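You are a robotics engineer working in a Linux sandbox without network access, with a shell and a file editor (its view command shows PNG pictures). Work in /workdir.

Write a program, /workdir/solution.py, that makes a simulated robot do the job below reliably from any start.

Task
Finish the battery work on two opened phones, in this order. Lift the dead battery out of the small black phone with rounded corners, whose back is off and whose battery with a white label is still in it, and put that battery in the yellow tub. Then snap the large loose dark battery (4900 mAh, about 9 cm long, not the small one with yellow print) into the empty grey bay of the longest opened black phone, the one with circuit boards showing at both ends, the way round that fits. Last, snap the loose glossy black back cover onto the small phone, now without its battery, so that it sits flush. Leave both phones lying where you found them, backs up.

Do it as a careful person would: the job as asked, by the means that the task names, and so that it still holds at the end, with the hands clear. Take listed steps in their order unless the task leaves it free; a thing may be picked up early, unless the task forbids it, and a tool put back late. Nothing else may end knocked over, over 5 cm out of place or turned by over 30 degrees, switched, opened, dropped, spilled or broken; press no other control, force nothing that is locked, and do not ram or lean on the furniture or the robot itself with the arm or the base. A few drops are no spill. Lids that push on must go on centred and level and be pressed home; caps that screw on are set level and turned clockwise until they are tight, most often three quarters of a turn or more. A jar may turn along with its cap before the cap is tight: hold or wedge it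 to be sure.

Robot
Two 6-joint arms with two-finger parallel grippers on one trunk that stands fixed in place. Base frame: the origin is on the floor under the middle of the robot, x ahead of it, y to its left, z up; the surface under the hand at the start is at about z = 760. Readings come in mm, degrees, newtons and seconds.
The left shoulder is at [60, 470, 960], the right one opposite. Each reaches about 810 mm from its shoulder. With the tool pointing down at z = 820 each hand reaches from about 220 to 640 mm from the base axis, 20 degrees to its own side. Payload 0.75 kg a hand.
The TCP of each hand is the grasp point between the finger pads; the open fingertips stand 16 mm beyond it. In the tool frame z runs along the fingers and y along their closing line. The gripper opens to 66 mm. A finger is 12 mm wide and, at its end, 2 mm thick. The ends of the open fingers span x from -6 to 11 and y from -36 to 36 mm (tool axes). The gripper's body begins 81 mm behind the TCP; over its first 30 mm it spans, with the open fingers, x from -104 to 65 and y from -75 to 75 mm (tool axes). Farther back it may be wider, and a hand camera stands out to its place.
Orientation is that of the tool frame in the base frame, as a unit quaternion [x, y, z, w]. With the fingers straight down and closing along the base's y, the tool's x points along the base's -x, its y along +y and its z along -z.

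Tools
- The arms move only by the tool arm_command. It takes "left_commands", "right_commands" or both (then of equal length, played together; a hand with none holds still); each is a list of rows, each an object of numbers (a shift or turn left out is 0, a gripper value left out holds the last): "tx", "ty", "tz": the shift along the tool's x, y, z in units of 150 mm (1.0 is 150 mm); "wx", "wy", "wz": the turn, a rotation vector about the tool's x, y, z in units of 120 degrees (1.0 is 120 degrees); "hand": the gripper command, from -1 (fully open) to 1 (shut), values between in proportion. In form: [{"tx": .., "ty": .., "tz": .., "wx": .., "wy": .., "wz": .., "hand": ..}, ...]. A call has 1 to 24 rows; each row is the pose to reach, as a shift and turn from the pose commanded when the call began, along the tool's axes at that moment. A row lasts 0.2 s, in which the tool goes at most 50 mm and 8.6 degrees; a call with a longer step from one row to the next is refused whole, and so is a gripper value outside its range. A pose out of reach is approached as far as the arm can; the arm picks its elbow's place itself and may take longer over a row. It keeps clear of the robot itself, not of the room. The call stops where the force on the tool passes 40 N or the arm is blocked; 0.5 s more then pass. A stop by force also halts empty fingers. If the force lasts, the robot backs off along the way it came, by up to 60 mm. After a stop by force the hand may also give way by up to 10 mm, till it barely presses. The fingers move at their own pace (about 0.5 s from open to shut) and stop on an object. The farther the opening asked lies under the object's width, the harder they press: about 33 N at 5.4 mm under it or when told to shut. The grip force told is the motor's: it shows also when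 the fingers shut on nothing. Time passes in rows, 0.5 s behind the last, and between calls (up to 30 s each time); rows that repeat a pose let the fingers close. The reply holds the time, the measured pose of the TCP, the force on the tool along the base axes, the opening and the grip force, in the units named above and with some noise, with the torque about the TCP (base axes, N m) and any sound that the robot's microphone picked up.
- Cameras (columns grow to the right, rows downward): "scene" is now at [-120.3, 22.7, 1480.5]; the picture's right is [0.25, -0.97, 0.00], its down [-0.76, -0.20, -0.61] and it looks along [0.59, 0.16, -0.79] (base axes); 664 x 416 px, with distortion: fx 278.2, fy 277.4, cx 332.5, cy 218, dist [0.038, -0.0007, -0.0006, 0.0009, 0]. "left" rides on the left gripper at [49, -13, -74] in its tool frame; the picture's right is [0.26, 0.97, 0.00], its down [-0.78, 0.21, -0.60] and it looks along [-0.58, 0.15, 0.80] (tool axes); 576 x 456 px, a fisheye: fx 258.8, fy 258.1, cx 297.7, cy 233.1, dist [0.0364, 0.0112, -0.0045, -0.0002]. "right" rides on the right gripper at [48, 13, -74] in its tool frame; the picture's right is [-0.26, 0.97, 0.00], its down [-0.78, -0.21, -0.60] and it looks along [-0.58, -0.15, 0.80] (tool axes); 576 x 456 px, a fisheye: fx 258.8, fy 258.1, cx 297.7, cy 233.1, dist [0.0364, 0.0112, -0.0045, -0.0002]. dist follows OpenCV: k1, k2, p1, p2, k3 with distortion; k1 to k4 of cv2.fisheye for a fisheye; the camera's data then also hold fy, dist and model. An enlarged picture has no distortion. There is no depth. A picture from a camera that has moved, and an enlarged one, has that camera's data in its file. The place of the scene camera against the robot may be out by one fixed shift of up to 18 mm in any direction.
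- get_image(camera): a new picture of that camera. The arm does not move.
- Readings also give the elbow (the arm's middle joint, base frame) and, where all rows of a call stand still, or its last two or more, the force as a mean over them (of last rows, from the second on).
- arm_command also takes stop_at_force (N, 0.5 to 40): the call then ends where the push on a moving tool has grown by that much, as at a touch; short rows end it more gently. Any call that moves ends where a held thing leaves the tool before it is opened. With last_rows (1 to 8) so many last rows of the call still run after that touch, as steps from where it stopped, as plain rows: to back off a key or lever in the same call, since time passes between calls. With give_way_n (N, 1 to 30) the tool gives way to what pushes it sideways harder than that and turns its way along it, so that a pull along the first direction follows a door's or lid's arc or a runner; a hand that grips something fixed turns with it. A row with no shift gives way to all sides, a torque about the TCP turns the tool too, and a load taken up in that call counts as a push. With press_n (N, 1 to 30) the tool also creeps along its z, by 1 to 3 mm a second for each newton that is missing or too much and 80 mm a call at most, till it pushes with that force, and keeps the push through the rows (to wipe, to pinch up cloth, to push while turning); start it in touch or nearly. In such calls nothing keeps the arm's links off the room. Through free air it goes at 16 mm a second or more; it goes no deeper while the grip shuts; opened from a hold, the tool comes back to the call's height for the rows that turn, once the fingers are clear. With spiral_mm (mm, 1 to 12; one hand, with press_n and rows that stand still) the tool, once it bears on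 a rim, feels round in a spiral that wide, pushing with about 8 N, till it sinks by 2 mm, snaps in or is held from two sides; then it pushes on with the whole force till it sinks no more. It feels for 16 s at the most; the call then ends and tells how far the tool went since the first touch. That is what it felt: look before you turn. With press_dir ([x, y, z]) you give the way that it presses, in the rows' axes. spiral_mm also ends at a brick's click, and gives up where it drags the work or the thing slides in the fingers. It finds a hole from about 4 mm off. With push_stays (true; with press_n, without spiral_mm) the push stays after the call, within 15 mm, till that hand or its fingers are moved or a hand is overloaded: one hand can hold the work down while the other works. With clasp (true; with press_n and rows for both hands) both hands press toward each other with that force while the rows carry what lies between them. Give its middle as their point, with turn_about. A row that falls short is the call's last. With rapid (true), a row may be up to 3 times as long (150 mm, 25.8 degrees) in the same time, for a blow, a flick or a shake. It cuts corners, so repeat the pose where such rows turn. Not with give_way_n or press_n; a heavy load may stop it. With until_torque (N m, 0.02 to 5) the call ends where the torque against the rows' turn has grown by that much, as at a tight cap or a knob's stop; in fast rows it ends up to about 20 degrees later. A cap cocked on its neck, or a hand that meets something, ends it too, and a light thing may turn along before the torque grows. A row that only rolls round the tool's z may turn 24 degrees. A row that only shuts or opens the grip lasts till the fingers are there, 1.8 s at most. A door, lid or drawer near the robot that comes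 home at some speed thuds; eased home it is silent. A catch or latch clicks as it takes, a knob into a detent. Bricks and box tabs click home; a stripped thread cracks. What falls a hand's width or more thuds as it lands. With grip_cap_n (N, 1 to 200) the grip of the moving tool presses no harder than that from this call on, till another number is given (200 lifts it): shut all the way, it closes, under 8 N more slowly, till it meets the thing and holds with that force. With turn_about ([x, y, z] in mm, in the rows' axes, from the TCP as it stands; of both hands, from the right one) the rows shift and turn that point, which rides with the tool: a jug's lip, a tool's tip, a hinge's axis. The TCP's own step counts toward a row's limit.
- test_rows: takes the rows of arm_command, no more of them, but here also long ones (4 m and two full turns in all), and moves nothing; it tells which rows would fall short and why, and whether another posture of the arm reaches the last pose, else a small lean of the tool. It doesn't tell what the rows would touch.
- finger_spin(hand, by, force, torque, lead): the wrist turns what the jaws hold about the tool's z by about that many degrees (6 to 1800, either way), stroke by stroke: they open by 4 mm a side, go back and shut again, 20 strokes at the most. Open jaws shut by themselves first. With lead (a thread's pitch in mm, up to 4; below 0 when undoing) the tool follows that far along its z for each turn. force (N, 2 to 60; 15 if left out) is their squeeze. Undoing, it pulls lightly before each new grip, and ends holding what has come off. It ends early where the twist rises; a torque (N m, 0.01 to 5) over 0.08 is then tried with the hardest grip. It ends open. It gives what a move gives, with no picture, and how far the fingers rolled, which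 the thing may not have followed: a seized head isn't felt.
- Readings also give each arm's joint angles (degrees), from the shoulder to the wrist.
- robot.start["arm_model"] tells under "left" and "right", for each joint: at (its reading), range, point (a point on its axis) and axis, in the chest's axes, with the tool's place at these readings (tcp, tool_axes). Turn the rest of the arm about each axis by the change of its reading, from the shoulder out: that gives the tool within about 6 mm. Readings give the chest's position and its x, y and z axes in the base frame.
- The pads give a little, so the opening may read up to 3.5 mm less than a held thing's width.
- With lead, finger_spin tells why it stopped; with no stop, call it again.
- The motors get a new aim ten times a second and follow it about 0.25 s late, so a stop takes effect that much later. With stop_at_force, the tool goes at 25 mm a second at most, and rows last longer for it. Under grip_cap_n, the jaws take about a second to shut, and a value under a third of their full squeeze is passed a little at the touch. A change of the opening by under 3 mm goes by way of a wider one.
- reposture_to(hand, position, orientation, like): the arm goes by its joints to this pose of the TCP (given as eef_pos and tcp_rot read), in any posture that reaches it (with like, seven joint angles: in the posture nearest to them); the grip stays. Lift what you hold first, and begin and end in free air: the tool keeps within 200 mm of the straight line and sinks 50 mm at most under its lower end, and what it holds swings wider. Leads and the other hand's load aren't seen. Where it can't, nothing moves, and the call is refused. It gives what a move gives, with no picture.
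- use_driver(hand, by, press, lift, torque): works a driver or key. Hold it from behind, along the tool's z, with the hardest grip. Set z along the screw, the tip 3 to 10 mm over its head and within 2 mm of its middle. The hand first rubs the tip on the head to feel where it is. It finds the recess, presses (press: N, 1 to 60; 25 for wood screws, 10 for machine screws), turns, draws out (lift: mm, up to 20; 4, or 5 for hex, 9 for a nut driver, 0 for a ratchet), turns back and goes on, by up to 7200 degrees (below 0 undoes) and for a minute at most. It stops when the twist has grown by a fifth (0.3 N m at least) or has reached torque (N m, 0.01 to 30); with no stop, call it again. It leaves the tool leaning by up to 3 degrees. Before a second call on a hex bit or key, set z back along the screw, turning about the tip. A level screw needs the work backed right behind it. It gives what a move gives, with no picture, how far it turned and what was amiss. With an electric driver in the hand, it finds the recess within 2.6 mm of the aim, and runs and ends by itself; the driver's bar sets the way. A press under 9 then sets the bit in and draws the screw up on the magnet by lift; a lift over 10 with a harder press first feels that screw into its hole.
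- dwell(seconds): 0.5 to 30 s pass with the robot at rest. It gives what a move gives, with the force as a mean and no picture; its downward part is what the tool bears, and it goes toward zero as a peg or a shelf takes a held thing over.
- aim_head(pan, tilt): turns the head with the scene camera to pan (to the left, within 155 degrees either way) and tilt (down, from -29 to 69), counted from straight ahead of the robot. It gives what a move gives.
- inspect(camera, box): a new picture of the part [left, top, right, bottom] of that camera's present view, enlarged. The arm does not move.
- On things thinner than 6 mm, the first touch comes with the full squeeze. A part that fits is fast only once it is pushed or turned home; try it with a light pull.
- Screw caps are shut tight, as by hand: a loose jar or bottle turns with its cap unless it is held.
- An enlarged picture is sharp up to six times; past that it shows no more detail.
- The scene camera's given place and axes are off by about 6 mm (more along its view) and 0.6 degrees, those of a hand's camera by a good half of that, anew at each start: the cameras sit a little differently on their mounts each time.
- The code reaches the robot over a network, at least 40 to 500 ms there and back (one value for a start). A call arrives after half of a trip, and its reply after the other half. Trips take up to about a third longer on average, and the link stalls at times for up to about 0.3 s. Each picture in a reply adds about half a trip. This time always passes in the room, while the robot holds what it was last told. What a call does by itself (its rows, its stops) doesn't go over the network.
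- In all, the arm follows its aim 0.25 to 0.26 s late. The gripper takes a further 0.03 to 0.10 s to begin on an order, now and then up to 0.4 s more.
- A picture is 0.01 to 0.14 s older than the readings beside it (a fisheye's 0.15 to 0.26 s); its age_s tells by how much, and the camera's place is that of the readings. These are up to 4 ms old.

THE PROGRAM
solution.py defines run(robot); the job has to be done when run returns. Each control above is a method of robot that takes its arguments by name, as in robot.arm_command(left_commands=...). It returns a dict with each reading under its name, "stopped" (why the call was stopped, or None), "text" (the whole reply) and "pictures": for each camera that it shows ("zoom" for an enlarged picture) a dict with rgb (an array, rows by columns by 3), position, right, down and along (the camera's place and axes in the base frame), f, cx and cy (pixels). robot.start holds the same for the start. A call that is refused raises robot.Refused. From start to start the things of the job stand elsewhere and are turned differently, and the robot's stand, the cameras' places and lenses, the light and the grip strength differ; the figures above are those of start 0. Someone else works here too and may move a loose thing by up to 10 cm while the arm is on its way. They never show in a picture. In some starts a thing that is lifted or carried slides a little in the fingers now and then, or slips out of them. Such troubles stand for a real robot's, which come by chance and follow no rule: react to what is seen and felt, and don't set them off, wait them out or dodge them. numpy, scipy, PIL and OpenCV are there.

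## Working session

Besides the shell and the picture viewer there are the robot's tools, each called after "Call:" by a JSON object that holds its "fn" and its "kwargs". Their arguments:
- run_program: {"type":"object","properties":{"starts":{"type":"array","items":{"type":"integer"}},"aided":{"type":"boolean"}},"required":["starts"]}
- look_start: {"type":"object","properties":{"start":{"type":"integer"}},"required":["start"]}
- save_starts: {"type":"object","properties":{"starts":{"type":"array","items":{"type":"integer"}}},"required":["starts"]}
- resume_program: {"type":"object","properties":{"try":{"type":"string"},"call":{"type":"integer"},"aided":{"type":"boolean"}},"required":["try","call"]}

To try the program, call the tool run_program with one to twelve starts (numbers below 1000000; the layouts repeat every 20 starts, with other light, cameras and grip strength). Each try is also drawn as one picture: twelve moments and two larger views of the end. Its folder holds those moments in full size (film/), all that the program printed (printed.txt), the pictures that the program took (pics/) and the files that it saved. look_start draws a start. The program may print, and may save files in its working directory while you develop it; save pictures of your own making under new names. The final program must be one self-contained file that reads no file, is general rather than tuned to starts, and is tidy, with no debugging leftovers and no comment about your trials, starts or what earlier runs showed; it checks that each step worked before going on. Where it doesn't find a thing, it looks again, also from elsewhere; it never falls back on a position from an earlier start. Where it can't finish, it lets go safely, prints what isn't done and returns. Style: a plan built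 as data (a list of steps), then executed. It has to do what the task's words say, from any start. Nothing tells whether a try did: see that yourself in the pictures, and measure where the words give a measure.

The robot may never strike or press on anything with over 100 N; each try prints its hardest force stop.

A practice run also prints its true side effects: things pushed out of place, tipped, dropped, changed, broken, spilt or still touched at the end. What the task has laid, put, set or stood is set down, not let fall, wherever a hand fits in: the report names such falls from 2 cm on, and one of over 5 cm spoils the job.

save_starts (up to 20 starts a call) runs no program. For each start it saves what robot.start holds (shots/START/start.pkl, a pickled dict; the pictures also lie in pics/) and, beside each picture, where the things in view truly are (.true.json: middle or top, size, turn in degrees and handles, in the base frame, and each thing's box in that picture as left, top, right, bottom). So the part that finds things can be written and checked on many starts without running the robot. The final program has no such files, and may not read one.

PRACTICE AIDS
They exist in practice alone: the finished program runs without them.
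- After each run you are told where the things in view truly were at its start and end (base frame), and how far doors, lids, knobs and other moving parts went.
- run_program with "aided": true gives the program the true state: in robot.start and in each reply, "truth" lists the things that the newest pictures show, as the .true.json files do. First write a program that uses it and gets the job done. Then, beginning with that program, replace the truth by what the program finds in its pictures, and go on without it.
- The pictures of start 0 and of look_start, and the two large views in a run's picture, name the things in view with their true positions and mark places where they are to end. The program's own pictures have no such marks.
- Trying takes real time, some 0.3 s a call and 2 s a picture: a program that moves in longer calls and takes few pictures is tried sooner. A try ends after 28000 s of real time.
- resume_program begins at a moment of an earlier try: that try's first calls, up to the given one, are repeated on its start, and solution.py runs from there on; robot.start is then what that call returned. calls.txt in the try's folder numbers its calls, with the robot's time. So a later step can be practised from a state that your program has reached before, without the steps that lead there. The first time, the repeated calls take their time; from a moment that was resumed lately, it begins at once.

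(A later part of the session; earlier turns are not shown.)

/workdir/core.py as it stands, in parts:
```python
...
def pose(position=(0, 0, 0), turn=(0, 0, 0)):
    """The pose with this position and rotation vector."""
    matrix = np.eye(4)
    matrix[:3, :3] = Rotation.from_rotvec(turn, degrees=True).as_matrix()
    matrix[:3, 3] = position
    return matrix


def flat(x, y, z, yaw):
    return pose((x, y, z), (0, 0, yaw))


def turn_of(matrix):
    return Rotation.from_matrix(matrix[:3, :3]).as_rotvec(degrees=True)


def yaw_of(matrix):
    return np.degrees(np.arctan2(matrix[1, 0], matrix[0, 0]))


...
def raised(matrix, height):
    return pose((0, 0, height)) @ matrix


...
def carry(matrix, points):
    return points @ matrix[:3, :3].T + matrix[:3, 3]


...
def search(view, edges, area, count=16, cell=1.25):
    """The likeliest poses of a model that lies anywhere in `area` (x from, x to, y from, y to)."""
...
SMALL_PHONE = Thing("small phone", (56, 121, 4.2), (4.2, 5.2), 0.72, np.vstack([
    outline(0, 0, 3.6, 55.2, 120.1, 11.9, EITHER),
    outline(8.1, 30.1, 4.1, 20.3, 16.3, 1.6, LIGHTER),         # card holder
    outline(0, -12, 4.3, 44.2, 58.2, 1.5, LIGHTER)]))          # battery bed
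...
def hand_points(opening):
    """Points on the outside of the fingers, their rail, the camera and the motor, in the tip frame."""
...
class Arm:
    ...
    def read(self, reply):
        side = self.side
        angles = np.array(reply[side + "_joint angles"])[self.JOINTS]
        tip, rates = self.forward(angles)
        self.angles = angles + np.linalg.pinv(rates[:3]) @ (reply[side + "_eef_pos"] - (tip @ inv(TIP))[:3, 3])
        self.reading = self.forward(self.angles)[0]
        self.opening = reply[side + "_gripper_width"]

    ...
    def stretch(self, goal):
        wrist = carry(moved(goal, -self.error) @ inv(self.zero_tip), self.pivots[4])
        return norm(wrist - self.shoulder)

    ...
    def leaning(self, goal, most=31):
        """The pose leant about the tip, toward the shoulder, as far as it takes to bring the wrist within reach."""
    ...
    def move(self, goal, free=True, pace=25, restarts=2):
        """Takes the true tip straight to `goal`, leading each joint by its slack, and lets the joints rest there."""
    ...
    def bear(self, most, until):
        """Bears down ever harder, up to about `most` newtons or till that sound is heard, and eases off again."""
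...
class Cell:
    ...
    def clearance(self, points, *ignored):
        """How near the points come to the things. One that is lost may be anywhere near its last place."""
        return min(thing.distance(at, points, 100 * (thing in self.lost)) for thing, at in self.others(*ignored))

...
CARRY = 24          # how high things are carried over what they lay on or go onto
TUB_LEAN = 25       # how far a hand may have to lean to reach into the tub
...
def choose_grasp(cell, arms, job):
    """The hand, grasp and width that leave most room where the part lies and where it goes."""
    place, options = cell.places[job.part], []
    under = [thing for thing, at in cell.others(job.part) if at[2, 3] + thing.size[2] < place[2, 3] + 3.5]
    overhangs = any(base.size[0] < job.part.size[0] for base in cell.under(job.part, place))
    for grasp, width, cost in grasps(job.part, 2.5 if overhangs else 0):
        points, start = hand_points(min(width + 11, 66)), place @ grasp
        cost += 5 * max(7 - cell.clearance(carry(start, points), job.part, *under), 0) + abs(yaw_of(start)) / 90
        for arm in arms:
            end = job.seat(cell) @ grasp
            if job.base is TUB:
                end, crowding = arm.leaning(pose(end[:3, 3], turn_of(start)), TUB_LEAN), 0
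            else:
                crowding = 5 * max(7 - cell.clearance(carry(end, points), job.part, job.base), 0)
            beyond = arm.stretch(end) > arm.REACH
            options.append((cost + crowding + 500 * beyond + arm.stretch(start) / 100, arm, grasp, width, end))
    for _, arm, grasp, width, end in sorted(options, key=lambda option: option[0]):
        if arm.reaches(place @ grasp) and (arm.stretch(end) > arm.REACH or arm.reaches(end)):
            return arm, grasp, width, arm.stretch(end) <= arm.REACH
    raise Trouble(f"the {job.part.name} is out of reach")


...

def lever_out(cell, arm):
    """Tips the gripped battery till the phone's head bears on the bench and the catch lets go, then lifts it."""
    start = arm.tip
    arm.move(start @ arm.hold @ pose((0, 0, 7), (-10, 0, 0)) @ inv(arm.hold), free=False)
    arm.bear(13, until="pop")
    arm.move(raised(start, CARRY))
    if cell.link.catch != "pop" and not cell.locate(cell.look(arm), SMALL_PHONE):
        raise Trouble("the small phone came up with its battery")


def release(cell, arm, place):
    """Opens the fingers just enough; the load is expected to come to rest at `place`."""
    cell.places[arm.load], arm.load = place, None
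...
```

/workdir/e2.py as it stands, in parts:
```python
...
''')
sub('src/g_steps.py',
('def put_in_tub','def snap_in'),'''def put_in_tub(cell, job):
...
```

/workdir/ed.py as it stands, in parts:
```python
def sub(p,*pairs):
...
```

```bash
cd /workdir; grep -n -A14 ">> lever_out" runs/055_start209/out.txt | cut -c1-200 | head -70; echo; grep -n -B8 -A8 ">> lever_out" runs/055_start207/out.txt | cut -c1-200; ls runs/055_start209/ov | head -30 | tr '\n' ' '
```

```text
34:>> lever_out call 24
35-  25 t58.4 move left [449.1 100.2 774.   -0.5 -10.   -0.6] miss [ 1.4  1.4  0.4  0.  -0.2  0.2] F [-2.1, 4.3, -0.3] w 40.9 {'free': False}
36-  29 bear 13 [448.35 105.81 766.13   0.43  -9.89  -0.56] F [7.7, -8.8, 0.4]
37-  30 t68.9 move left [448.6 100.1 791.1  -0.6 -20.   -0.5] miss [-1.   1.9 -4.8  0.3  0.4  0.2] F [8.5, -8.3, -3.8] w 40.9 
38-     hold dead battery [ -0.13   0.08  -2.64  -0.15  10.36 -89.83] score 0.93
39-  32 look left tip [447.5 101.6 785.6  -0.1 -19.6  -0.6] derr [-0.  -0.4 -0.6  0.2  0.1 -0.1] area 5410 cpu 0.2 
40-     locate H small phone NOT FOUND [460.5  96.5 760.    0.   -0.  -93.1] d [ 0.5 -4.1 -0.  -2.6] scores [0.29] seen 0.32 cpu 0.1
41-   TRUE dead battery {'centre': [448.0, 101.0, 786.0], 'yaw': -90.0, 'tilt': 9, 'foot_top_z': [779.0, 792.0]}
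42-   TRUE yellow tub {'centre': [420.0, -40.0, 790.0], 'yaw': -90.0, 'tilt': 0, 'foot_top_z': [760.0, 820.0]}
43-   TRUE dead battery {'centre': [448.0, 101.0, 786.0], 'yaw': -90.0, 'tilt': 9, 'foot_top_z': [779.0, 792.0]}
44-   TRUE yellow tub {'centre': [420.0, -40.0, 790.0], 'yaw': -90.0, 'tilt': 0, 'foot_top_z': [760.0, 820.0]}
45-Trouble: the small phone came up with its battery
46-  33 grip left 0 40.9
47-  34 t74.5 move left [447.8 100.6 776.8   0.  -10.4  -0.7] miss [ 0.5  1.6 -0.4  0.3 -0.1 -0. ] F [-5.6, 7.5, -2.5] w 40.9 
48-  35 t78.5 move left [447.8 100.6 765.3   0.  -10.4  -0.7] miss [-0.5  0.3  0.1  0.2 -0.1  0.1] F [2.4, -3.1, -1.0] w 40.9 {'free': False, 'pace': 1.2}
--
80:>> lever_out call 54
81-  55 t121.7 move left [449.2  99.1 773.9  -0.3 -10.4  -0.2] miss [ 0.4  2.3 -0.8  0.2  0.1  0. ] F [-4.7, 5.4, -1.6] w 40.9 {'free': False}
82-  59 bear 13 [448.12 104.79 765.79   0.39 -10.07  -0.18] F [8.1, -7.9, 0.5]
83-  60 t132.4 move left [448.8  99.1 791.   -0.3 -20.4  -0.1] miss [ 1.2  0.3 -0.7 -0.1  0.1 -0. ] F [1.7, -2.8, -0.9] w 40.9 
84-     hold dead battery [ -0.15   0.09  -2.5   -0.1   10.34 -89.92] score 0.92
85-  62 look left tip [450.   99.  789.9  -0.6 -20.2  -0.2] derr [ 0.1 -0.4 -0.3 -0.1  0.1 -0.2] area 5543 cpu 0.2 
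86-     locate H small phone NOT FOUND [462.7  94.4 760.   -0.   -0.  -92.2] d [ 2.4 -4.  -0.  -1.5] scores [0.2] seen 0.34 cpu 0.1
87-   TRUE dead battery {'centre': [450.0, 99.0, 790.0], 'yaw': -90.0, 'tilt': 10, 'foot_top_z': [783.0, 797.0]}
88-   TRUE yellow tub {'centre': [420.0, -40.0, 790.0], 'yaw': -90.0, 'tilt': 0, 'foot_top_z': [760.0, 820.0]}
89-   TRUE dead battery {'centre': [450.0, 99.0, 790.0], 'yaw': -90.0, 'tilt': 10, 'foot_top_z': [783.0, 797.0]}
90-   TRUE yellow tub {'centre': [420.0, -40.0, 790.0], 'yaw': -90.0, 'tilt': 0, 'foot_top_z': [760.0, 820.0]}
91-Trouble: the small phone came up with its battery
92-  63 grip left 0 40.9
93-  64 t138.1 move left [448.   98.5 776.7  -0.1 -10.3  -0.8] miss [-1.1  1.1 -2.1  0.3  0.2 -0. ] F [-4.4, 3.4, -2.8] w 40.9 
94-  65 t141.8 move left [448.   98.5 765.2  -0.1 -10.3  -0.8] miss [ 0.6  1.5  0.4  0.1 -0.2  0.3] F [7.3, -8.0, -0.7] w 40.9 {'free': False, 'pace': 1.2}
--
129:>> lever_out call 86
130-   SOUND 87 heard: snap 'snap'
131-  87 t188.4 move left [449.2 100.1 773.3  -0.2 -10.   -0.4] miss [ 0.1  2.9 -0.8  0.3 -0.1  0. ] F [-1.9, 2.8, -0.6] w 40.9 {'free': False}
132-  91 bear 13 [446.51 107.57 765.24   0.98  -9.95  -0.51] F [8.1, -8.7, -1.0]
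133-  92 t198.9 move left [448.8 100.1 790.5  -0.2 -20.   -0.4] miss [-0.4  1.2 -2.6 -0.   0.1  0. ] F [3.1, -3.6, -4.3] w 40.9 
134-     hold dead battery [ -0.5    0.08  -2.63  -0.13   9.88 -89.8 ] score 0.95
135-  94 look left tip [448.1 100.7 787.7  -0.2 -19.6  -0.4] derr [-0.2 -0.6 -0.2  0.1  0.3 -0. ] area 5241 cpu 0.7 
136-     locate H small phone NOT FOUND [462.2  95.  760.   -0.   -0.  -92.7] d [ 2.2 -4.7  0.  -2.3] scores [0.29] seen 0.32 cpu 0.1
137-   TRUE dead battery {'centre': [447.0, 101.0, 788.0], 'yaw': -90.0, 'tilt': 10, 'foot_top_z': [781.0, 795.0]}
138-   TRUE yellow tub {'centre': [420.0, -40.0, 790.0], 'yaw': -90.0, 'tilt': 0, 'foot_top_z': [760.0, 820.0]}
139-   TRUE dead battery {'centre': [447.0, 101.0, 788.0], 'yaw': -90.0, 'tilt': 10, 'foot_top_z': [781.0, 795.0]}
140-   TRUE yellow tub {'centre': [420.0, -40.0, 790.0], 'yaw': -90.0, 'tilt': 0, 'foot_top_z': [760.0, 820.0]}
141-Trouble: the small phone came up with its battery
142-  95 grip left 0 40.9
143-  96 t205.1 move left [447.9  99.4 776.9   0.   -9.9  -0.7] miss [-1.8  2.3 -2.8  0.5  0.3 -0. ] F [-3.1, 3.1, -2.9] w 40.9 
--
179:>> lever_out call 119
180-  120 t257.9 move left [448.9  98.8 774.2  -0.2 -10.4  -0.2] miss [-0.1  0.1  0.2  0.1 -0.   0. ] F [5.8, -7.4, -0.7] w 40.9 {'free': False}
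181-  124 bear 13 [446.98 102.04 765.67   0.71 -10.25  -0.42] F [3.3, -2.9, 0.4]
182-  125 t268.6 move left [448.4  98.8 791.2  -0.2 -20.4  -0.2] miss [-0.4  0.5 -0.9 -0.1 -0.   0.3] F [1.9, -2.1, -1.8] w 40.9 
183-     hold dead battery [  0.43   0.09  -2.88  -0.11  10.32 -89.89] score 0.95
184-  127 look left tip [448.   99.  790.5  -0.4 -20.3   0.2] derr [-0.1 -0.2  0.2 -0.2  0.2 -0. ] area 5607 cpu 0.7 
185-     locate H small phone NOT FOUND [458.3  94.5 760.   -0.    0.  -92.5] d [-2.7 -4.8 -0.  -2.3] scores [0.18] seen 0.36 cpu 0.1
186-   TRUE dead battery {'centre': [448.0, 99.0, 790.0], 'yaw': -90.0, 'tilt': 10, 'foot_top_z': [783.0, 797.0]}
187-   TRUE yellow tub {'centre': [420.0, -40.0, 790.0], 'yaw': -90.0, 'tilt': 0, 'foot_top_z': [760.0, 820.0]}
188-   TRUE dead battery {'centre': [448.0, 99.0, 790.0], 'yaw': -90.0, 'tilt': 10, 'foot_top_z': [783.0, 797.0]}
189-   TRUE yellow tub {'centre': [420.0, -40.0, 790.0], 'yaw': -90.0, 'tilt': 0, 'foot_top_z': [760.0, 820.0]}
190-Trouble: the small phone came up with its battery
191-  128 grip left 0 40.9
192-  129 t274.9 move left [448.   99.2 777.    0.  -10.3  -0.6] miss [-1.4  1.3 -3.   0.5  0.2 -0.1] F [1.4, -0.3, -1.3] w 40.9 
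193-  130 t278.7 move left [448.   99.2 765.5   0.  -10.3  -0.6] miss [0.2 0.3 0.5 0.  0.  0.1] F [2.3, -3.0, -1.6] w 40.9 {'free': False, 'pace': 1.2}
--
227:>> lever_out call 151
228-  152 t324.2 move left [449.3  96.8 773.8  -0.2 -10.4  -0.5] miss [ 0.9  2.   1.1  0.3 -0.1  0.2] F [-2.2, 3.5, -0.4] w 40.9 {'free': False}
229-  156 bear 13 [447.36 103.51 765.55   0.82 -10.09  -0.52] F [-2.4, 2.0, 0.1]
230-  157 t334.8 move left [448.9  96.8 790.8  -0.3 -20.4  -0.4] miss [-0.9  0.2 -2.3  0.   0.1 -0. ] F [7.7, -9.5, -3.1] w 40.9 
231-     hold dead battery [ -0.2    0.09  -2.73  -0.13  10.27 -89.82] score 0.95
232-  159 look left tip [447.6  96.8 787.6  -0.2 -20.   -0.7] derr [-0.4 -0.2 -1.   0.2  0.3 -0.1] area 5223 cpu 0.7 

25-     locate H small phone ok [410.1 104.1 760.   -0.   -0.  -89.9] d [-0.  0.  0.  0.] scores [0.99] seen 0.66 cpu 0.1
26-     locate H dead battery ok [398.5 104.1 765.2   0.   -0.  -90. ] d [ 0.2  0.3 -0.   0.1] scores [0.89] seen 1.00 cpu 0.1
27-  21 t53.8 move left [398.5 104.1 774.4   0.   -0.  180. ] miss [-0.1  0.3 -0.7  0.   0.   0.2] F [0.5, -1.0, -2.1] w 53.0 
28-  22 t57.5 move left [398.5 104.1 763.7   0.   -0.  180. ] miss [-0.3  0.7  0.8 -0.1 -0.2  0.1] F [-0.7, 0.5, -1.8] w 53.0 {'free': False, 'pace': 1.2}
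29-  23 look left tip [397.8 104.5 764.7  -0.1   0.  179.9] derr [-0.5 -0.3  0.1 -0.1  0.2 -0.2] area 6062 cpu 0.1 
30-     locate H small phone ok [410.2 104.1 760.   -0.   -0.  -90. ] d [ 0.1 -0.   0.  -0.1] scores [0.92] seen 0.54 cpu 0.1
31-     locate H dead battery ok [398.7 104.1 765.2   0.   -0.  -90. ] d [ 0.2 -0.  -0.  -0. ] scores [0.91] seen 0.98 cpu 0.1
32-  24 grip left 0 41.1
33:>> lever_out call 24
34-   SOUND 25 heard: pop 'pop'
35-  25 t63.0 move left [397.8 104.5 772.   -0.1  10.  179.8] miss [-1.1  1.6 -0.2  0.1  0.1  0.1] F [-7.0, 7.8, 0.6] w 41.1 {'free': False}
36-  26 bear 13 [397.01 106.06 771.53  -0.     9.92 179.93] F [10.3, -11.6, -0.8]
37-  27 t66.6 move left [397.8 104.5 788.9  -0.1   0.  179.9] miss [-0.3 -0.3 -1.2 -0.  -0.1  0.1] F [10.8, -12.6, -0.6] w 41.1 
38-   TRUE dead battery {'centre': [398.0, 100.0, 789.0], 'yaw': -90.0, 'tilt': 1, 'foot_top_z': [786.0, 792.0]}
39-   TRUE yellow tub {'centre': [370.0, -40.0, 790.0], 'yaw': -90.0, 'tilt': 0, 'foot_top_z': [760.0, 820.0]}
40-  28 t69.8 move left [397.5 104.2 842.6  -0.2  -0.1 180. ] miss [-0.7  1.8 -2.5  0.3  0.3 -0. ] F [-5.0, 4.7, -4.3] w 41.1 
41-  29 t73.3 move left [ 372.2  -41.9  842.6   -7.7   -4.7 -179.7] miss [ 1.4 -0.7  2.2  0.1  0.1 -0. ] F [-9.8, 15.9, -2.3] w 41.1 
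014_pan.jpg 017_dead.jpg 017_small.jpg 019_dead.jpg 019_small.jpg 023_dead.jpg 023_small.jpg 031_hold.jpg 032_small.jpg 045_pan.jpg 048_dead.jpg 048_small.jpg 050_dead.jpg 050_small.jpg 053_dead.jpg 053_small.jpg 061_hold.jpg 062_small.jpg 075_pan.jpg 078_dead.jpg 078_small.jpg 080_dead.jpg 080_small.jpg 085_dead.jpg 085_small.jpg 093_hold.jpg 094_small.jpg 107_pan.jpg 110_dead.jpg 110_small.jpg 
```

```bash
cd /workdir; for f in runs/0[345]*/out.txt; do python3 - $f <<'E'
import sys,re
L=open(sys.argv[1]).read().splitlines();g=None;o=[]
for i,l in enumerate(L):
    if l.startswith('  grasp'):g=re.sub(' +',' ',l[8:l.index(']')+1])
    if l.startswith('>> lever_out') and g:
        pop=any("'pop'" in x for x in L[i:i+7])
        if not re.search(r'\[ ?-?0\. -?0\. 0\. -?0\. -?0\. -?90\.\]',g):o.append((g,pop))
if o and '055' not in sys.argv[1]:print(sys.argv[1][5:-8],o[:3])
E
done
```

```text
036_start1 [('left [ 6.3 -0. 0.83 -0. -10. 180. ]', True)]
036_start5 [('right [ 0. 0. 1.67 0. 20. 0. ]', False), ('right [ 0. 0. 1.67 0. 20. 0. ]', True), ('right [ 0. 0. 1.67 0. 20. 0. ]', False)]
052_start160 [('left [ -6.3 0. 0. 0. 0. 180. ]', False)]
052_start162 [('left [ 0. 0. 0. 0. 0. 180.]', False), ('left [0. 0. 0. 0. 0. 0.]', False)]
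052_start163 [('left [ 0. 0. 0. 0. 0. 180.]', False)]
052_start165 [('right [ 0. 0. 0. 0. 0. 180.]', False)]
052_start169 [('left [ 0. 0. 0.83 -0. -10. 180. ]', False), ('right [ 0. -16.5 0. 0. 0. -90. ]', False), ('right [ 0. -16.5 0. 0. 0. -90. ]', False)]
052_start174 [('left [ 0. -8.25 0.83 10. 0. -90. ]', False), ('left [ 0. 0. 0.83 -0. -10. 180. ]', False)]
052_start178 [('left [ 0. 8.25 0. 0. 0. 90. ]', False), ('left [ 6.3 0. 1.67 0. -20. 0. ]', False)]
```

```bash
cd /workdir; python3 - <<'E'
import glob,re,collections
C=collections.Counter()
for f in sorted(glob.glob('runs/0[45]*/out.txt')):
    if '055' in f:continue
    L=open(f).read().splitlines()
    for i,l in enumerate(L):
        if l.startswith('>> lever_out'):
            n=int(l.split()[-1]);s=[(int(x.split()[1])-n,x.split()[-1]) for x in L[i:i+9] if 'SOUND' in x]
            C[tuple(s)]+=1
            if tuple(s)!=((1,"'pop'"),):print(f,s)
            break
print(C)
E
grep -l "MOVED" /dev/null; python3 rep.py 04 050 051 052 053 | grep -o -E "^[0-9]+_start[0-9]+|MOVED . yellow[^|]*" | grep -B1 MOVED
```

```text
runs/043_start11/out.txt [(3, "'pop'")]
runs/047_start101/out.txt [(2, "'pop'")]
runs/047_start108/out.txt [(2, "'pop'")]
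runs/047_start109/out.txt [(2, "'pop'")]
runs/047_start111/out.txt [(3, "'pop'")]
runs/047_start114/out.txt [(3, "'pop'")]
runs/049_start115/out.txt [(4, "'pop'")]
runs/049_start117/out.txt [(3, "'pop'")]
runs/049_start118/out.txt [(4, "'pop'")]
runs/050_start116/out.txt [(3, "'pop'")]
runs/050_start118/out.txt [(2, "'pop'")]
runs/050_start137/out.txt [(2, "'pop'")]
runs/051_start141/out.txt [(2, "'pop'")]
runs/051_start146/out.txt []
runs/051_start148/out.txt [(3, "'pop'")]
runs/051_start157/out.txt [(3, "'pop'")]
runs/052_start162/out.txt [(3, "'pop'")]
runs/052_start163/out.txt [(2, "'pop'")]
runs/052_start165/out.txt [(1, "'pop'"), (5, "'thud'")]
runs/052_start169/out.txt [(3, "'pop'")]
runs/053_start169/out.txt [(3, "'pop'")]
runs/053_start170/out.txt []
runs/053_start171/out.txt [(4, "'pop'")]
runs/053_start172/out.txt []
runs/053_start174/out.txt [(3, "'pop'")]
runs/053_start176/out.txt []
runs/054_start184/out.txt []
runs/054_start186/out.txt [(3, "'pop'")]
runs/054_start188/out.txt []
Counter({((1, "'pop'"),): 51, ((3, "'pop'"),): 12, ((2, "'pop'"),): 7, (): 6, ((4, "'pop'"),): 3, ((1, "'pop'"), (5, "'thud'")): 1})Traceback (most recent call last):
  File "/workdir/rep.py", line 5, in <module>
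    L=open(d+'/out.txt').read().splitlines();o=[]
      ~~~~^^^^^^^^^^^^^^
FileNotFoundError: [Errno 2] No such file or directory: 'runs/046_start1002/out.txt'
```

```bash
cd /workdir; for s in 051_start146 053_start170 053_start172 053_start176 054_start184 054_start188; do echo == $s; grep -m1 -B4 -A8 ">> lever_out" runs/$s/out.txt | grep -v -E "TRUE yellow|locate" | cut -c1-170; done; python3 rep.py 047 048 049 050 051 052 053 054| grep -o -E "^[0-9]+_start[0-9]+|MOVED . yellow[^|]*" | grep -B1 MOVED
```

```text
== 051_start146
   SOUND 23 heard: pop 'pop'
  23 grip left 0 41.1
>> lever_out call 23
  24 t47.1 move left [436.7 157.4 772.1  -0.3  10.1   0.4] miss [-2.3 -0.1 -0.5  0.2  0.2  0. ] F [-10.0, 7.6, 0.8] w 41.1 {'free': False}
  25 bear 13 [434.55 157.06 771.17  -0.2   10.21   0.55] F [-4.7, 4.5, -0.9]
  26 t50.2 move left [436.5 157.4 789.   -0.2   0.1   0.5] miss [-3.4 -0.4 -5.6  0.3  0.4 -0.1] F [1.3, -2.0, -3.9] w 41.1 
   TRUE dead battery {'centre': [445.0, 149.0, 785.0], 'yaw': -90.0, 'tilt': 0, 'foot_top_z': [783.0, 787.0]}
  27 t53.3 move left [433.1 157.  842.6   0.    0.5   0.3] miss [-0.1  0.7 -0.7  0.1 -0.  -0.1] F [-0.1, 0.5, -1.4] w 41.1 
  28 t56.4 move left [403.5  12.3 842.6  -4.   -3.1   0.5] miss [ 0.6  3.  -2.6  0.4  0.3  0.1] F [10.8, -12.7, -0.9] w 41.1 
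     hold dead battery [  1.03   0.09  -0.65  -0.03  -0.01 -89.95] score 0.92
== 053_start170
   SOUND 26 heard: pop 'pop'
  26 grip left 0 41.0
>> lever_out call 26
  27 t53.2 move left [456.3 144.4 771.9  -0.3   9.9   0.2] miss [-1.2  0.5 -1.1  0.1  0.2 -0.1] F [-4.3, 4.2, -0.6] w 41.0 {'free': False}
  28 bear 13 [455.19 144.79 770.77  -0.21  10.07   0.12] F [3.7, -2.3, -0.6]
  29 t56.2 move left [456.2 144.3 788.8  -0.3  -0.1   0.3] miss [-1.5 -0.1 -2.7  0.2  0.3 -0.2] F [-8.7, 8.8, -3.4] w 41.0 
   TRUE dead battery {'centre': [447.0, 149.0, 788.0], 'yaw': -90.0, 'tilt': 0, 'foot_top_z': [785.0, 790.0]}
  30 t59.2 move left [454.6 144.2 843.1  -0.1   0.2   0.1] miss [-2.3 -1.1 -1.1  0.1  0.1 -0. ] F [-5.1, 4.4, -4.1] w 41.0 
  31 t62.4 move left [424.7  -0.1 843.1  -5.5  -4.3   0.5] miss [ 0.2 -0.8 -2.5  0.2  0.1  0.1] F [11.5, -14.9, 1.7] w 41.0 
     hold dead battery [  0.43   0.09  -0.63  -0.03   0.21 -90.02] score 0.96
== 053_start172
   SOUND 23 heard: pop 'pop'
  23 grip left 0 40.9
>> lever_out call 23
  24 t52.5 move left [445.4 149.5 771.9  -0.3   9.9   0.1] miss [-1.8  1.  -1.3  0.2  0.2 -0.1] F [-3.3, 2.7, -0.4] w 40.9 {'free': False}
  25 bear 13 [444.62 150.11 770.29  -0.17   9.85   0.08] F [10.4, -7.5, 1.2]
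  26 t55.9 move left [445.2 149.5 788.8  -0.2  -0.1   0.1] miss [-1.   1.3 -4.5  0.2  0.2  0.1] F [5.2, -3.4, -2.9] w 40.9 
   TRUE dead battery {'centre': [447.0, 151.0, 786.0], 'yaw': -89.0, 'tilt': 0, 'foot_top_z': [784.0, 788.0]}
  27 t59.1 move left [444.3 150.8 841.4  -0.    0.1   0.2] miss [ 0.2 -0.1 -2.6  0.2  0.2  0. ] F [11.1, -9.2, -1.6] w 40.9 
  28 t62.5 move left [419.3   7.7 841.4  -3.9  -3.1   0. ] miss [-1.   0.2  0.2  0.3  0.2 -0.2] F [-8.9, 11.2, -2.9] w 40.9 
     hold dead battery [ -0.14   0.1   -1.82   0.02   0.47 -90.05] score 0.88
== 053_start176
   SOUND 24 heard: pop 'pop'
  24 grip left 0 40.9
>> lever_out call 24
  25 t53.7 move left [402.   94.1 771.9  -0.1   9.9  -0. ] miss [-0.3  1.1 -0.6  0.2 -0.   0.1] F [1.5, -1.1, -0.1] w 40.9 {'free': False}
  26 bear 13 [401.77  95.18 771.42   0.08   9.92   0.11] F [-5.8, 4.5, -0.4]
  27 t56.9 move left [401.9  94.1 788.8  -0.1  -0.1  -0. ] miss [-0.5  2.1 -5.   0.5  0.3 -0.1] F [-1.2, 2.6, -3.6] w 40.9 
   TRUE dead battery {'centre': [398.0, 101.0, 785.0], 'yaw': -89.0, 'tilt': 1, 'foot_top_z': [783.0, 788.0]}
  28 t60.0 move left [401.4  96.2 844.5   0.4   0.3  -0.1] miss [-1.3 -0.1 -1.8  0.2  0.  -0. ] F [-5.6, 4.9, -4.2] w 40.9 
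  29 t63.2 move left [370.7 -53.6 844.5  -9.4  -5.7   0.5] miss [-1.8 -0.6 -1.4  0.3  0.2 -0. ] F [0.9, -1.1, -1.6] w 40.9 
     hold dead battery [  1.31   0.06  -0.61  -0.09  -1.05 -89.68] score 0.91
== 054_start184
   SOUND 25 heard: pop 'pop'
  25 grip left 0 41.0
>> lever_out call 25
  26 t51.5 move left [404.1 146.4 771.7  -0.2   9.8  -0.6] miss [-0.1  1.  -0.3  0.1  0.   0.1] F [-3.8, 1.7, 0.2] w 41.0 {'free': False}
  27 bear 13 [404.08 147.36 771.39  -0.17   9.85  -0.51] F [-2.5, 2.2, -0.1]
  28 t54.6 move left [404.  146.4 788.8  -0.3  -0.2  -0.5] miss [-0.5  0.9 -3.5  0.2  0.2  0.1] F [-2.1, 1.9, -4.5] w 41.0 
   TRUE dead battery {'centre': [398.0, 151.0, 787.0], 'yaw': -90.0, 'tilt': 0, 'foot_top_z': [785.0, 789.0]}
Trouble: FAKE yellow tub [20. 93.]
  29 t57.6 move left [403.5 147.2 847.7  -0.1   0.   -0.4] miss [ 1.3 -1.5 -0.8  0.1  0.1 -0.1] F [3.4, -4.0, -2.8] w 41.0 
  30 t61.4 move left [ 351.6 -100.9  847.7  -16.7   -9.     2.8] miss [-0.1  1.3 -2.1  0.6  0.1 -0.1] F [-5.6, 10.9, -3.0] w 41.0 
== 054_start188
   SOUND 24 heard: pop 'pop'
  24 grip left 0 40.9
>> lever_out call 24
  25 t47.0 move left [396.9 103.7 772.2  -0.3  10.   -0.3] miss [-1.1  0.6  0.3 -0.1 -0.1 -0.2] F [-6.7, 5.7, -1.3] w 40.9 {'free': False}
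  26 bear 13 [395.94 104.37 772.66  -0.3    9.89  -0.54] F [0.0, 0.4, 0.1]
  27 t49.9 move left [396.7 103.7 789.1  -0.3   0.   -0.3] miss [-0.8  0.9 -4.9  0.   0.3 -0.1] F [11.9, -11.5, -2.9] w 40.9 
   TRUE dead battery {'centre': [398.0, 101.0, 785.0], 'yaw': -90.0, 'tilt': 0, 'foot_top_z': [783.0, 788.0]}
Trouble: FAKE yellow tub [-36.  67.]
  28 t53.0 move left [396.  104.6 854.8  -0.3   0.3  -0.4] miss [-0.4  0.8 -0.8  0.2 -0.   0. ] F [-1.3, 1.6, -2.9] w 40.9 
  29 t56.5 move left [ 404.5 -121.1  854.8  -27.7  -18.     2.9] miss [ 0.1 -0.8  0.4 -0.   0.  -0.1] F [-2.2, 4.0, -0.3] w 40.9 
047_start103
MOVED S yellow [3.3, 5.5, 0.0, 0.0] 0.92 
--
049_start129
MOVED H yellow [0.0, 11.8, 0.0, -0.0] 0.71 
--
050_start138
MOVED H yellow [1.0, 14.7, 0.0, -0.1] 0.7 
--
051_start149
MOVED H yellow [14.7, -13.6, 0.0, -90.0] 0.78 
--
052_start169
MOVED S yellow [-6.9, -88.3, 0.0, 0.9] 0.86 
052_start174
MOVED S yellow [96.1, 6.6, -0.0, -0.3] 0.83 
--
054_start180
MOVED S yellow [70.8, 4.5, -0.0, -1.5] 1.0 
054_start181
MOVED H yellow [-47.2, -24.5, -0.0, -2.5] 0.96 
054_start182
MOVED H yellow [-81.1, 15.6, 0.0, 1.8] 0.91 
054_start184
MOVED S yellow [20.3, 93.3, 0.0, -2.0] 0.99 
MOVED H yellow [46.9, -35.0, -0.0, 1.8] 0.97 
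054_start186
MOVED S yellow [-68.7, 26.0, 0.0, -0.1] 1.0 
054_start187
MOVED S yellow [23.0, 66.8, -0.0, -0.6] 0.98 
054_start188
MOVED S yellow [-35.7, 67.1, -0.0, 1.6] 0.98 
MOVED H yellow [27.9, -93.4, -0.0, -0.3] 1.0 
MOVED H yellow [-4.8, 11.1, 0.0, -3.6] 1.0 
054_start199
MOVED S yellow [-58.2, 57.8, -0.0, -2.1] 0.99 
```

```bash
cd /workdir; python3 - <<'E'
from ed import sub
sub('src/g_steps.py',
('def lever_out(cell, arm):','    arm.move(raised(start, CARRY))\n    if cell.link.catch'),
'''def lever_out(cell, arm):
    """Tips the gripped battery till the phone's head, or else its side, bears on the bench and the catch lets go."""
    start, points = arm.tip, hand_points(arm.opening)
    on_head, *on_sides = (start @ arm.hold @ pose((0, 0, 7), turn) @ inv(arm.hold)
                          for turn in ((-10, 0, 0), (0, 18, 0), (0, -18, 0)))
    on_side = min(on_sides, key=lambda at: arm.stretch(at) - 20 * min(cell.clearance(carry(at, points), SMALL_PHONE), 7))
    for tipped in (on_head, on_side):
        arm.move(tipped, free=False)
        arm.bear(13, until="pop")
        if cell.link.catch == "pop":
            break
''')
E
sh build.sh; awk 'length>120' core.py
```

```text
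    on_side = min(on_sides, key=lambda at: arm.stretch(at) - 20 * min(cell.clearance(carry(at, points), SMALL_PHONE), 7))
```

Call:
{"fn": "run_program", "kwargs": {"starts": [209,214,201,219], "aided": true}}

```text
start 209: the program ran to its end; ended at 293 s after 137 calls; force stops 0; side effects: none; picture: runs/056_start209/film.png
truly, at the start (base frame, mm): black smartphone middle [460.0, 100.0, 762.0], turned -90.0 degrees; old phone battery middle [448.0, 100.0, 766.0], turned -90.0 degrees; yellow dead cell tub middle [420.0, -40.0, 790.0], turned -90.0 degrees; opened smartphone middle [430.0, -311.0, 764.0], turned -163.0 degrees; black back cover middle [320.0, 120.0, 763.0], turned 0.0 degrees; large phone battery middle [310.0, -200.0, 762.0], turned 0.0 degrees; steel screw tray middle [575.0, 170.0, 766.0], turned -86.0 degrees; white phone frame middle [627.0, -269.0, 764.0], turned -63.0 degrees; red socket switch middle [600.0, 353.0, 798.0], turned to -12.0 degrees (shut -12.0, open 12.0); white tablet middle [689.0, -74.0, 773.0], turned -95.0 degrees
truly, at the end (base frame, mm): black smartphone middle [464.0, 100.0, 762.0], turned -87.0 degrees; old phone battery middle [430.0, -47.0, 764.0], turned -90.0 degrees; yellow dead cell tub middle [419.0, -36.0, 790.0], turned -89.0 degrees; opened smartphone middle [430.0, -311.0, 764.0], turned -163.0 degrees; large phone battery middle [429.0, -300.0, 765.0], turned -163.0 degrees; red socket switch middle [600.0, 353.0, 798.0], turned to -12.0 degrees (shut -12.0, open 12.0); black back cover middle [464.0, 100.0, 767.0], turned -88.0 degrees; main circuit board middle [641.0, -418.0, 761.0], turned -91.0 degrees; white phone frame middle [627.0, -269.0, 764.0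], turned -63.0 degrees; steel screw tray middle [575.0, 170.0, 766.0], turned -86.0 degrees
truly, parts that move: red socket switch turns from -12 (shut) to 12 (open) degrees: -12 at the start, -12 to -12 on the way, -12 at the end; tweezer leg turns from 0 (shut) to 3 (open) degrees: -0 at the start, -0 to -0 on the way, -0 at the end

start 214: the program ran to its end; ended at 258 s after 139 calls; force stops 0; side effects: none; picture: runs/056_start214/film.png
truly, at the start (base frame, mm): black smartphone middle [460.0, 100.0, 762.0], turned -90.0 degrees; old phone battery middle [448.0, 100.0, 766.0], turned -90.0 degrees; yellow dead cell tub middle [420.0, -40.0, 790.0], turned -90.0 degrees; opened smartphone middle [445.0, -202.0, 764.0], turned 107.0 degrees; black back cover middle [320.0, 120.0, 763.0], turned 0.0 degrees; large phone battery middle [310.0, -200.0, 762.0], turned 0.0 degrees; steel screw tray middle [575.0, 170.0, 766.0], turned -86.0 degrees; red socket switch middle [600.0, 353.0, 798.0], turned to -12.0 degrees (shut -12.0, open 12.0); white phone frame middle [627.0, -269.0, 764.0], turned -63.0 degrees
truly, at the end (base frame, mm): black smartphone middle [463.0, 98.0, 762.0], turned -90.0 degrees; old phone battery middle [429.0, -43.0, 764.0], turned -90.0 degrees; yellow dead cell tub middle [420.0, -40.0, 790.0], turned -90.0 degrees; opened smartphone middle [445.0, -202.0, 764.0], turned 107.0 degrees; large phone battery middle [456.0, -201.0, 765.0], turned 107.0 degrees; red socket switch middle [600.0, 353.0, 798.0], turned to -12.0 degrees (shut -12.0, open 12.0); black back cover middle [463.0, 98.0, 767.0], turned -89.0 degrees; main circuit board middle [641.0, -418.0, 761.0], turned -91.0 degrees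; steel screw tray middle [575.0, 170.0, 766.0], turned -86.0 degrees; white phone frame middle [627.0, -269.0, 764.0], turned -63.0 degrees
truly, parts that move: red socket switch turns from -12 (shut) to 12 (open) degrees: -12 at the start, -12 to -12 on the way, -12 at the end; tweezer leg turns from 0 (shut) to 3 (open) degrees: -0 at the start, -0 to -0 on the way, -0 at the end

start 201: the program ran to its end; ended at 309 s after 176 calls; force stops 0; side effects: none; picture: runs/056_start201/film.png
truly, at the start (base frame, mm): black smartphone middle [410.0, 100.0, 762.0], turned -90.0 degrees; old phone battery middle [398.0, 100.0, 766.0], turned -90.0 degrees; yellow dead cell tub middle [370.0, -40.0, 790.0], turned -90.0 degrees; opened smartphone middle [387.0, -238.0, 764.0], turned 114.0 degrees; large phone battery middle [260.0, -200.0, 762.0], turned 0.0 degrees; black back cover middle [270.0, 120.0, 763.0], turned 0.0 degrees; white phone frame middle [577.0, -270.0, 764.0], turned -63.0 degrees; steel screw tray middle [525.0, 170.0, 766.0], turned -86.0 degrees; white tablet middle [639.0, -75.0, 773.0], turned -95.0 degrees; black tablet middle [652.0, -85.0, 764.0], turned -93.0 degrees
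truly, at the end (base frame, mm): black smartphone middle [424.0, 92.0, 762.0], turned -89.0 degrees; old phone battery middle [379.0, -61.0, 764.0], turned -72.0 degrees; yellow dead cell tub middle [370.0, -41.0, 790.0], turned -90.0 degrees; opened smartphone middle [387.0, -238.0, 764.0], turned 114.0 degrees; red socket switch middle [550.0, 353.0, 798.0], turned to -12.0 degrees (shut -12.0, open 12.0); large phone battery middle [398.0, -235.0, 765.0], turned 114.0 degrees; main circuit board middle [590.0, -419.0, 761.0], turned -91.0 degrees; steel screw tray middle [525.0, 170.0, 766.0], turned -86.0 degrees; white phone frame middle [577.0, -270.0, 764.0], turned -63.0 degrees; black back cover middle [424.0, 92.0, 767.0], turned -88.0 degrees; toothbrush middle [630.0, -450.0, 768.0], turned 86.0 degrees
truly, parts that move: red socket switch turns from -12 (shut) to 12 (open) degrees: -12 at the start, -12 to -12 on the way, -12 at the end; tweezer leg turns from 0 (shut) to 3 (open) degrees: -0 at the start, -0 to -0 on the way, -0 at the end

start 219: the program ran to its end; ended at 277 s after 138 calls; force stops 0; side effects: none; picture: runs/056_start219/film.png
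truly, at the start (base frame, mm): black smartphone middle [460.0, 100.0, 762.0], turned -90.0 degrees; old phone battery middle [448.0, 100.0, 766.0], turned -90.0 degrees; yellow dead cell tub middle [420.0, -40.0, 790.0], turned -90.0 degrees; opened smartphone middle [463.0, -265.0, 764.0], turned -176.0 degrees; black back cover middle [320.0, 120.0, 763.0], turned 0.0 degrees; large phone battery middle [310.0, -200.0, 762.0], turned 0.0 degrees; steel screw tray middle [575.0, 170.0, 766.0], turned -86.0 degrees
truly, at the end (base frame, mm): black smartphone middle [459.0, 97.0, 762.0], turned -90.0 degrees; old phone battery middle [414.0, -60.0, 764.0], turned 92.0 degrees; yellow dead cell tub middle [420.0, -40.0, 790.0], turned -90.0 degrees; opened smartphone middle [463.0, -265.0, 764.0], turned -176.0 degrees; large phone battery middle [464.0, -254.0, 765.0], turned -176.0 degrees; red socket switch middle [600.0, 353.0, 798.0], turned to -12.0 degrees (shut -12.0, open 12.0); black back cover middle [459.0, 97.0, 767.0], turned -90.0 degrees; main circuit board middle [640.0, -419.0, 761.0], turned -91.0 degrees; white phone frame middle [627.0, -270.0, 764.0], turned -63.0 degrees; steel screw tray middle [575.0, 170.0, 766.0], turned -86.0 degrees
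truly, parts that move: red socket switch turns from -12 (shut) to 12 (open) degrees: -12 at the start, -12 to -12 on the way, -12 at the end; tweezer leg turns from 0 (shut) to 3 (open) degrees: -0 at the start, -0 to -0 on the way, -0 at the end
```

```bash
cd /workdir; python3 rep.py 056 | cut -c1-900; for s in 201 209 214 219; do echo == $s; grep -A11 ">> lever_out" runs/056_start$s/out.txt | grep -v -E "TRUE yellow|locate" | cut -c1-170; done
```

```text
056_start201 DONE | NF S upturned 0.47/1.0 | grasp left [ 0. 0. 0.83 10. -0. 90. ] | SLIP31 | MOVED S dead [7.0, -3.2, 4.2, 0.1] 0.94 | NF S upturned 0.53/1.0 | MOVED S small [7.7, -3.0, 0.0, 0.4] 0.95 | grasp left [ 0. 0. 0.83 10. -0. 90. ] | grasp left [ 0. 0. 0.83 10. -0. 90. ] | 53'pop' | 54'snap' | 61'pop' | SLIP65 | NF S dead 0.61/1.0 | NF S upturned 0.54/1.0 | MOVED S small [6.3, -4.4, -0.0, 1.0] 0.99 | DONE | 124'snap' | DONE | 170'snap' | DONE | END calls 176 cpu 37.25425533
056_start209 DONE | NF S upturned 0.48/1.0 | grasp left [ 0. 0. 1.67 20. -0. 90. ] | grasp left [ 0. 0. 1.67 20. -0. 90. ] | 32'pop' | MOVED H yellow [16.5, 15.2, 0.0, -90.0] 0.78 | MOVED H yellow [-1.9, 6.4, -0.0, 1.1] 0.99 | DONE | 87'snap' | DONE | 131'snap' | DONE | END calls 137 cpu 24.770135415
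056_start214 DONE | NF S upturned 0.44/1.0 | grasp left [ 0. 0. 1.67 20. -0. 90. ] | grasp left [ 0. 0. 1.67 20. -0. 90. ] | 30'pop' | DONE | 89'snap' | DONE | 133'snap' | DONE | END calls 139 cpu 27.822918176
056_start219 DONE | NF S upturned 0.44/1.0 | grasp left [ 0. 0. 1.67 20. -0. 90. ] | grasp left [ 0. 0. 1.67 20. -0. 90. ] | 32'pop' | DONE | 87'snap' | DONE | 132'snap' | DONE | END calls 138 cpu 26.485458867
== 201
>> lever_out call 24
  25 t49.8 move left [399.3 107.4 772.9  -0.2  -0.3   0.4] miss [ 1.   0.4  0.1 -0.  -0.1  0.3] F [-3.1, 4.9, -2.4] w 40.8 {'free': False}
  29 bear 13 [397.61 111.3  763.64   0.5    0.22   0.62] F [-5.0, 5.9, -0.9]
  30 t59.3 move left [399.  108.  772.9 -17.8 -10.9   3.5] miss [ 0.8 -1.   2.5 -0.2 -0.2  0.3] F [0.2, -1.5, -1.7] w 40.8 {'free': False}
   STOP 31 stopped in row 6 (left hand): the held thing left the tool; the commanded pose is now the measured one {'left_contact_force': [-0.4, -0.3, 0.9], 'left_gripper_
   TRUE dead battery {'centre': [407.0, 95.0, 766.0], 'yaw': -89.0, 'tilt': 0, 'foot_top_z': [764.0, 768.0]}
   TRUE dead battery {'centre': [407.0, 95.0, 766.0], 'yaw': -89.0, 'tilt': 0, 'foot_top_z': [764.0, 768.0]}
Trouble: stopped in row 6 (left hand): the held thing left the tool; the commanded pose is now the measured one
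  32 grip left 0 0.0
  33 t66.0 move left [399.8 107.5 855.  -17.8 -11.1   4.1] miss [ 2.3 -1.8  0.5 -0.6 -0.8  0.5] F [1.5, -2.0, -2.6] w 0.0 
--
>> lever_out call 53
   SOUND 54 heard: snap 'snap'
  54 t103.0 move left [408.2 101.7 772.8  -0.2  -0.5   0.9] miss [-0.8 -0.7  0.8 -0.2 -0.  -0.2] F [-5.2, 5.4, 0.1] w 40.8 {'free': False}
  58 bear 13 [404.12 103.01 763.8    0.16   0.31   0.61] F [-7.3, 8.4, -0.9]
  59 t112.6 move left [407.9 102.2 772.9 -17.7 -11.1   4.1] miss [-0.7 -2.6  1.9 -0.3 -0.  -0.1] F [0.3, -2.0, 0.5] w 40.8 {'free': False}
   SOUND 61 heard: pop 'pop'
  62 bear 13 [407.02  99.71 771.09 -17.89 -10.84   3.89] F [0.5, 0.3, 0.4]
  63 t120.3 move left [408.  101.7 790.   -0.1 -10.5   0.9] miss [-0.4  0.4 -0.2  0.2  0.2  0.1] F [-1.5, 2.4, -1.3] w 40.8 
   TRUE dead battery {'centre': [406.0, 93.0, 790.0], 'yaw': -89.0, 'tilt': 4, 'foot_top_z': [786.0, 795.0]}
  64 t123.4 move left [407.6 102.  844.2   0.1 -10.2   1. ] miss [-1.2 -0.6 -2.6  0.   0.1 -0.3] F [5.7, -8.5, 0.1] w 40.8 
   STOP 65 stopped in row 9 (left hand): the held thing left the tool; the commanded pose is now the measured one {'left_contact_force': [10.3, -19.7, -1.1], 'left_grippe
== 209
>> lever_out call 25
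  26 t60.6 move left [448.6 101.2 773.8  -0.1 -10.2  -0.2] miss [ 0.5  1.6 -0.2  0.1 -0.1 -0. ] F [-1.9, 3.2, -1.5] w 40.9 {'free': False}
  30 bear 13 [446.94 105.96 765.19   0.48 -10.15  -0.43] F [9.9, -10.2, 3.6]
  31 t71.5 move left [448.2 102.  773.6 -16.8 -20.9   6.2] miss [-0.4  0.4  3.2 -0.2 -0.2 -0.1] F [-0.6, 1.0, 0.1] w 40.9 {'free': False}
   SOUND 32 heard: pop 'pop'
  33 bear 13 [446.07 103.43 775.66 -16.93 -20.65   6.08] F [0.9, -1.4, -2.4]
  34 t77.9 move left [448.2 101.2 790.8  -0.1 -20.2  -0.2] miss [ 0.5  1.5 -0.9  0.1 -0.1  0.3] F [5.9, -6.1, -0.7] w 40.9 
   TRUE dead battery {'centre': [449.0, 102.0, 790.0], 'yaw': -89.0, 'tilt': 6, 'foot_top_z': [785.0, 795.0]}
  35 t81.2 move left [448.7 102.7 845.    0.1 -20.2   0. ] miss [-0.8  0.7 -4.   0.2  0.2  0. ] F [-0.2, 0.2, -1.8] w 40.9 
  36 t84.8 move left [425.2 -42.3 845.   -6.  -24.7   2.4] miss [-0.8  0.7 -3.1  0.5  0.1 -0.1] F [-8.0, 15.3, -2.8] w 40.9 
     hold dead battery [ -0.45   0.1   -2.1    0.03  14.42 -90.03] score 0.92
== 214
>> lever_out call 23
  24 t50.7 move left [447.9 101.7 773.7  -0.2 -10.    0.1] miss [ 0.9  1.1  2.   0.  -0.2 -0.2] F [2.8, -3.4, 1.1] w 40.7 {'free': False}
  28 bear 13 [445.63 106.26 765.68   0.58  -9.64  -0.35] F [-2.7, 2.6, 0.2]
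  29 t60.8 move left [447.4 102.4 773.4 -16.8 -20.9   6.5] miss [ 1.3 -0.8  3.3 -0.3 -0.1 -0.1] F [3.8, -3.7, 0.7] w 40.7 {'free': False}
   SOUND 30 heard: pop 'pop'
  31 bear 13 [447.31 101.89 775.83 -17.08 -20.51   6.11] F [-5.6, 4.4, -2.4]
  32 t66.5 move left [447.5 101.6 790.5  -0.2 -20.    0.1] miss [-0.   0.7  0.7  0.1  0.1  0.1] F [-1.8, 2.9, 0.9] w 40.7 
   TRUE dead battery {'centre': [449.0, 101.0, 791.0], 'yaw': -90.0, 'tilt': 4, 'foot_top_z': [787.0, 796.0]}
  33 t69.5 move left [447.4 102.3 844.7  -0.  -19.9   0.2] miss [ 0.   0.4 -5.6  0.4  0.4 -0.2] F [-0.8, 0.9, -4.3] w 40.7 
  34 t72.8 move left [428.6 -41.2 844.7  -5.8 -24.8   3. ] miss [-1.2  1.  -3.   0.3 -0.   0.1] F [6.6, -11.6, -0.5] w 40.7 
     hold dead battery [  1.01   0.11  -2.51   0.09  15.93 -90.15] score 0.94
== 219
>> lever_out call 24
  25 t53.1 move left [449.7 100.3 773.8  -0.3 -10.2  -0.1] miss [-0.5  0.3  0.4  0.3 -0.1 -0.1] F [-10.3, 9.4, -0.8] w 40.8 {'free': False}
  29 bear 13 [447.38 103.21 767.17   0.43 -10.13  -0.35] F [5.5, -6.4, 1.0]
  30 t63.4 move left [449.2 101.1 773.7 -17.  -21.    6.4] miss [-0.3 -1.5  3.3 -0.3 -0.1 -0.1] F [4.6, -6.1, 1.3] w 40.8 {'free': False}
   SOUND 32 heard: pop 'pop'
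  33 bear 13 [447.02 101.16 773.22 -17.   -20.71   6.48] F [-1.2, 0.1, -2.3]
  34 t71.5 move left [449.2 100.3 790.9  -0.3 -20.2  -0. ] miss [-0.9 -0.3 -0.4  0.1  0.2 -0.2] F [-2.1, 1.5, -0.1] w 40.8 
   TRUE dead battery {'centre': [448.0, 99.0, 790.0], 'yaw': -90.0, 'tilt': 2, 'foot_top_z': [787.0, 793.0]}
  35 t74.8 move left [448.4 100.  856.8  -0.3 -20.   -0.3] miss [-0.1  0.2 -4.5  0.1  0.1  0.1] F [5.8, -8.5, -2.6] w 40.8 
  37 t85.0 move left [411.9 -56.2 856.8 -24.    3.3 175.5] miss [ 0.8  1.1 -3.9  0.8  0.1  0.4] F [8.3, -9.5, 0.3] w 40.8 
     hold dead battery [ -0.36   0.08  -2.37   0.08  18.07 -90.13] score 0.95
```

```bash
cd /workdir; python3 - <<'E'
from ed import sub
sub('src/g_steps.py',
'''    on_side = min(on_sides, key=lambda at: arm.stretch(at) - 20 * min(cell.clearance(carry(at, points), SMALL_PHONE), 7))
    for tipped in (on_head, on_side):
''','''
    def cost(tipped):
        return arm.stretch(tipped) + 20 * max(7 - cell.clearance(carry(tipped, points), SMALL_PHONE), 0)

    for tipped in (on_head, min(on_sides, key=cost)):
''',
'''arm.leaning(pose(end[:3, 3], turn_of(start)), TUB_LEAN), 0''','''arm.leaning(flat(*end[:3, 3], yaw_of(start)), TUB_LEAN), 0''')
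E
sh build.sh; awk 'length>120' core.py
```

```text
(no output)
```

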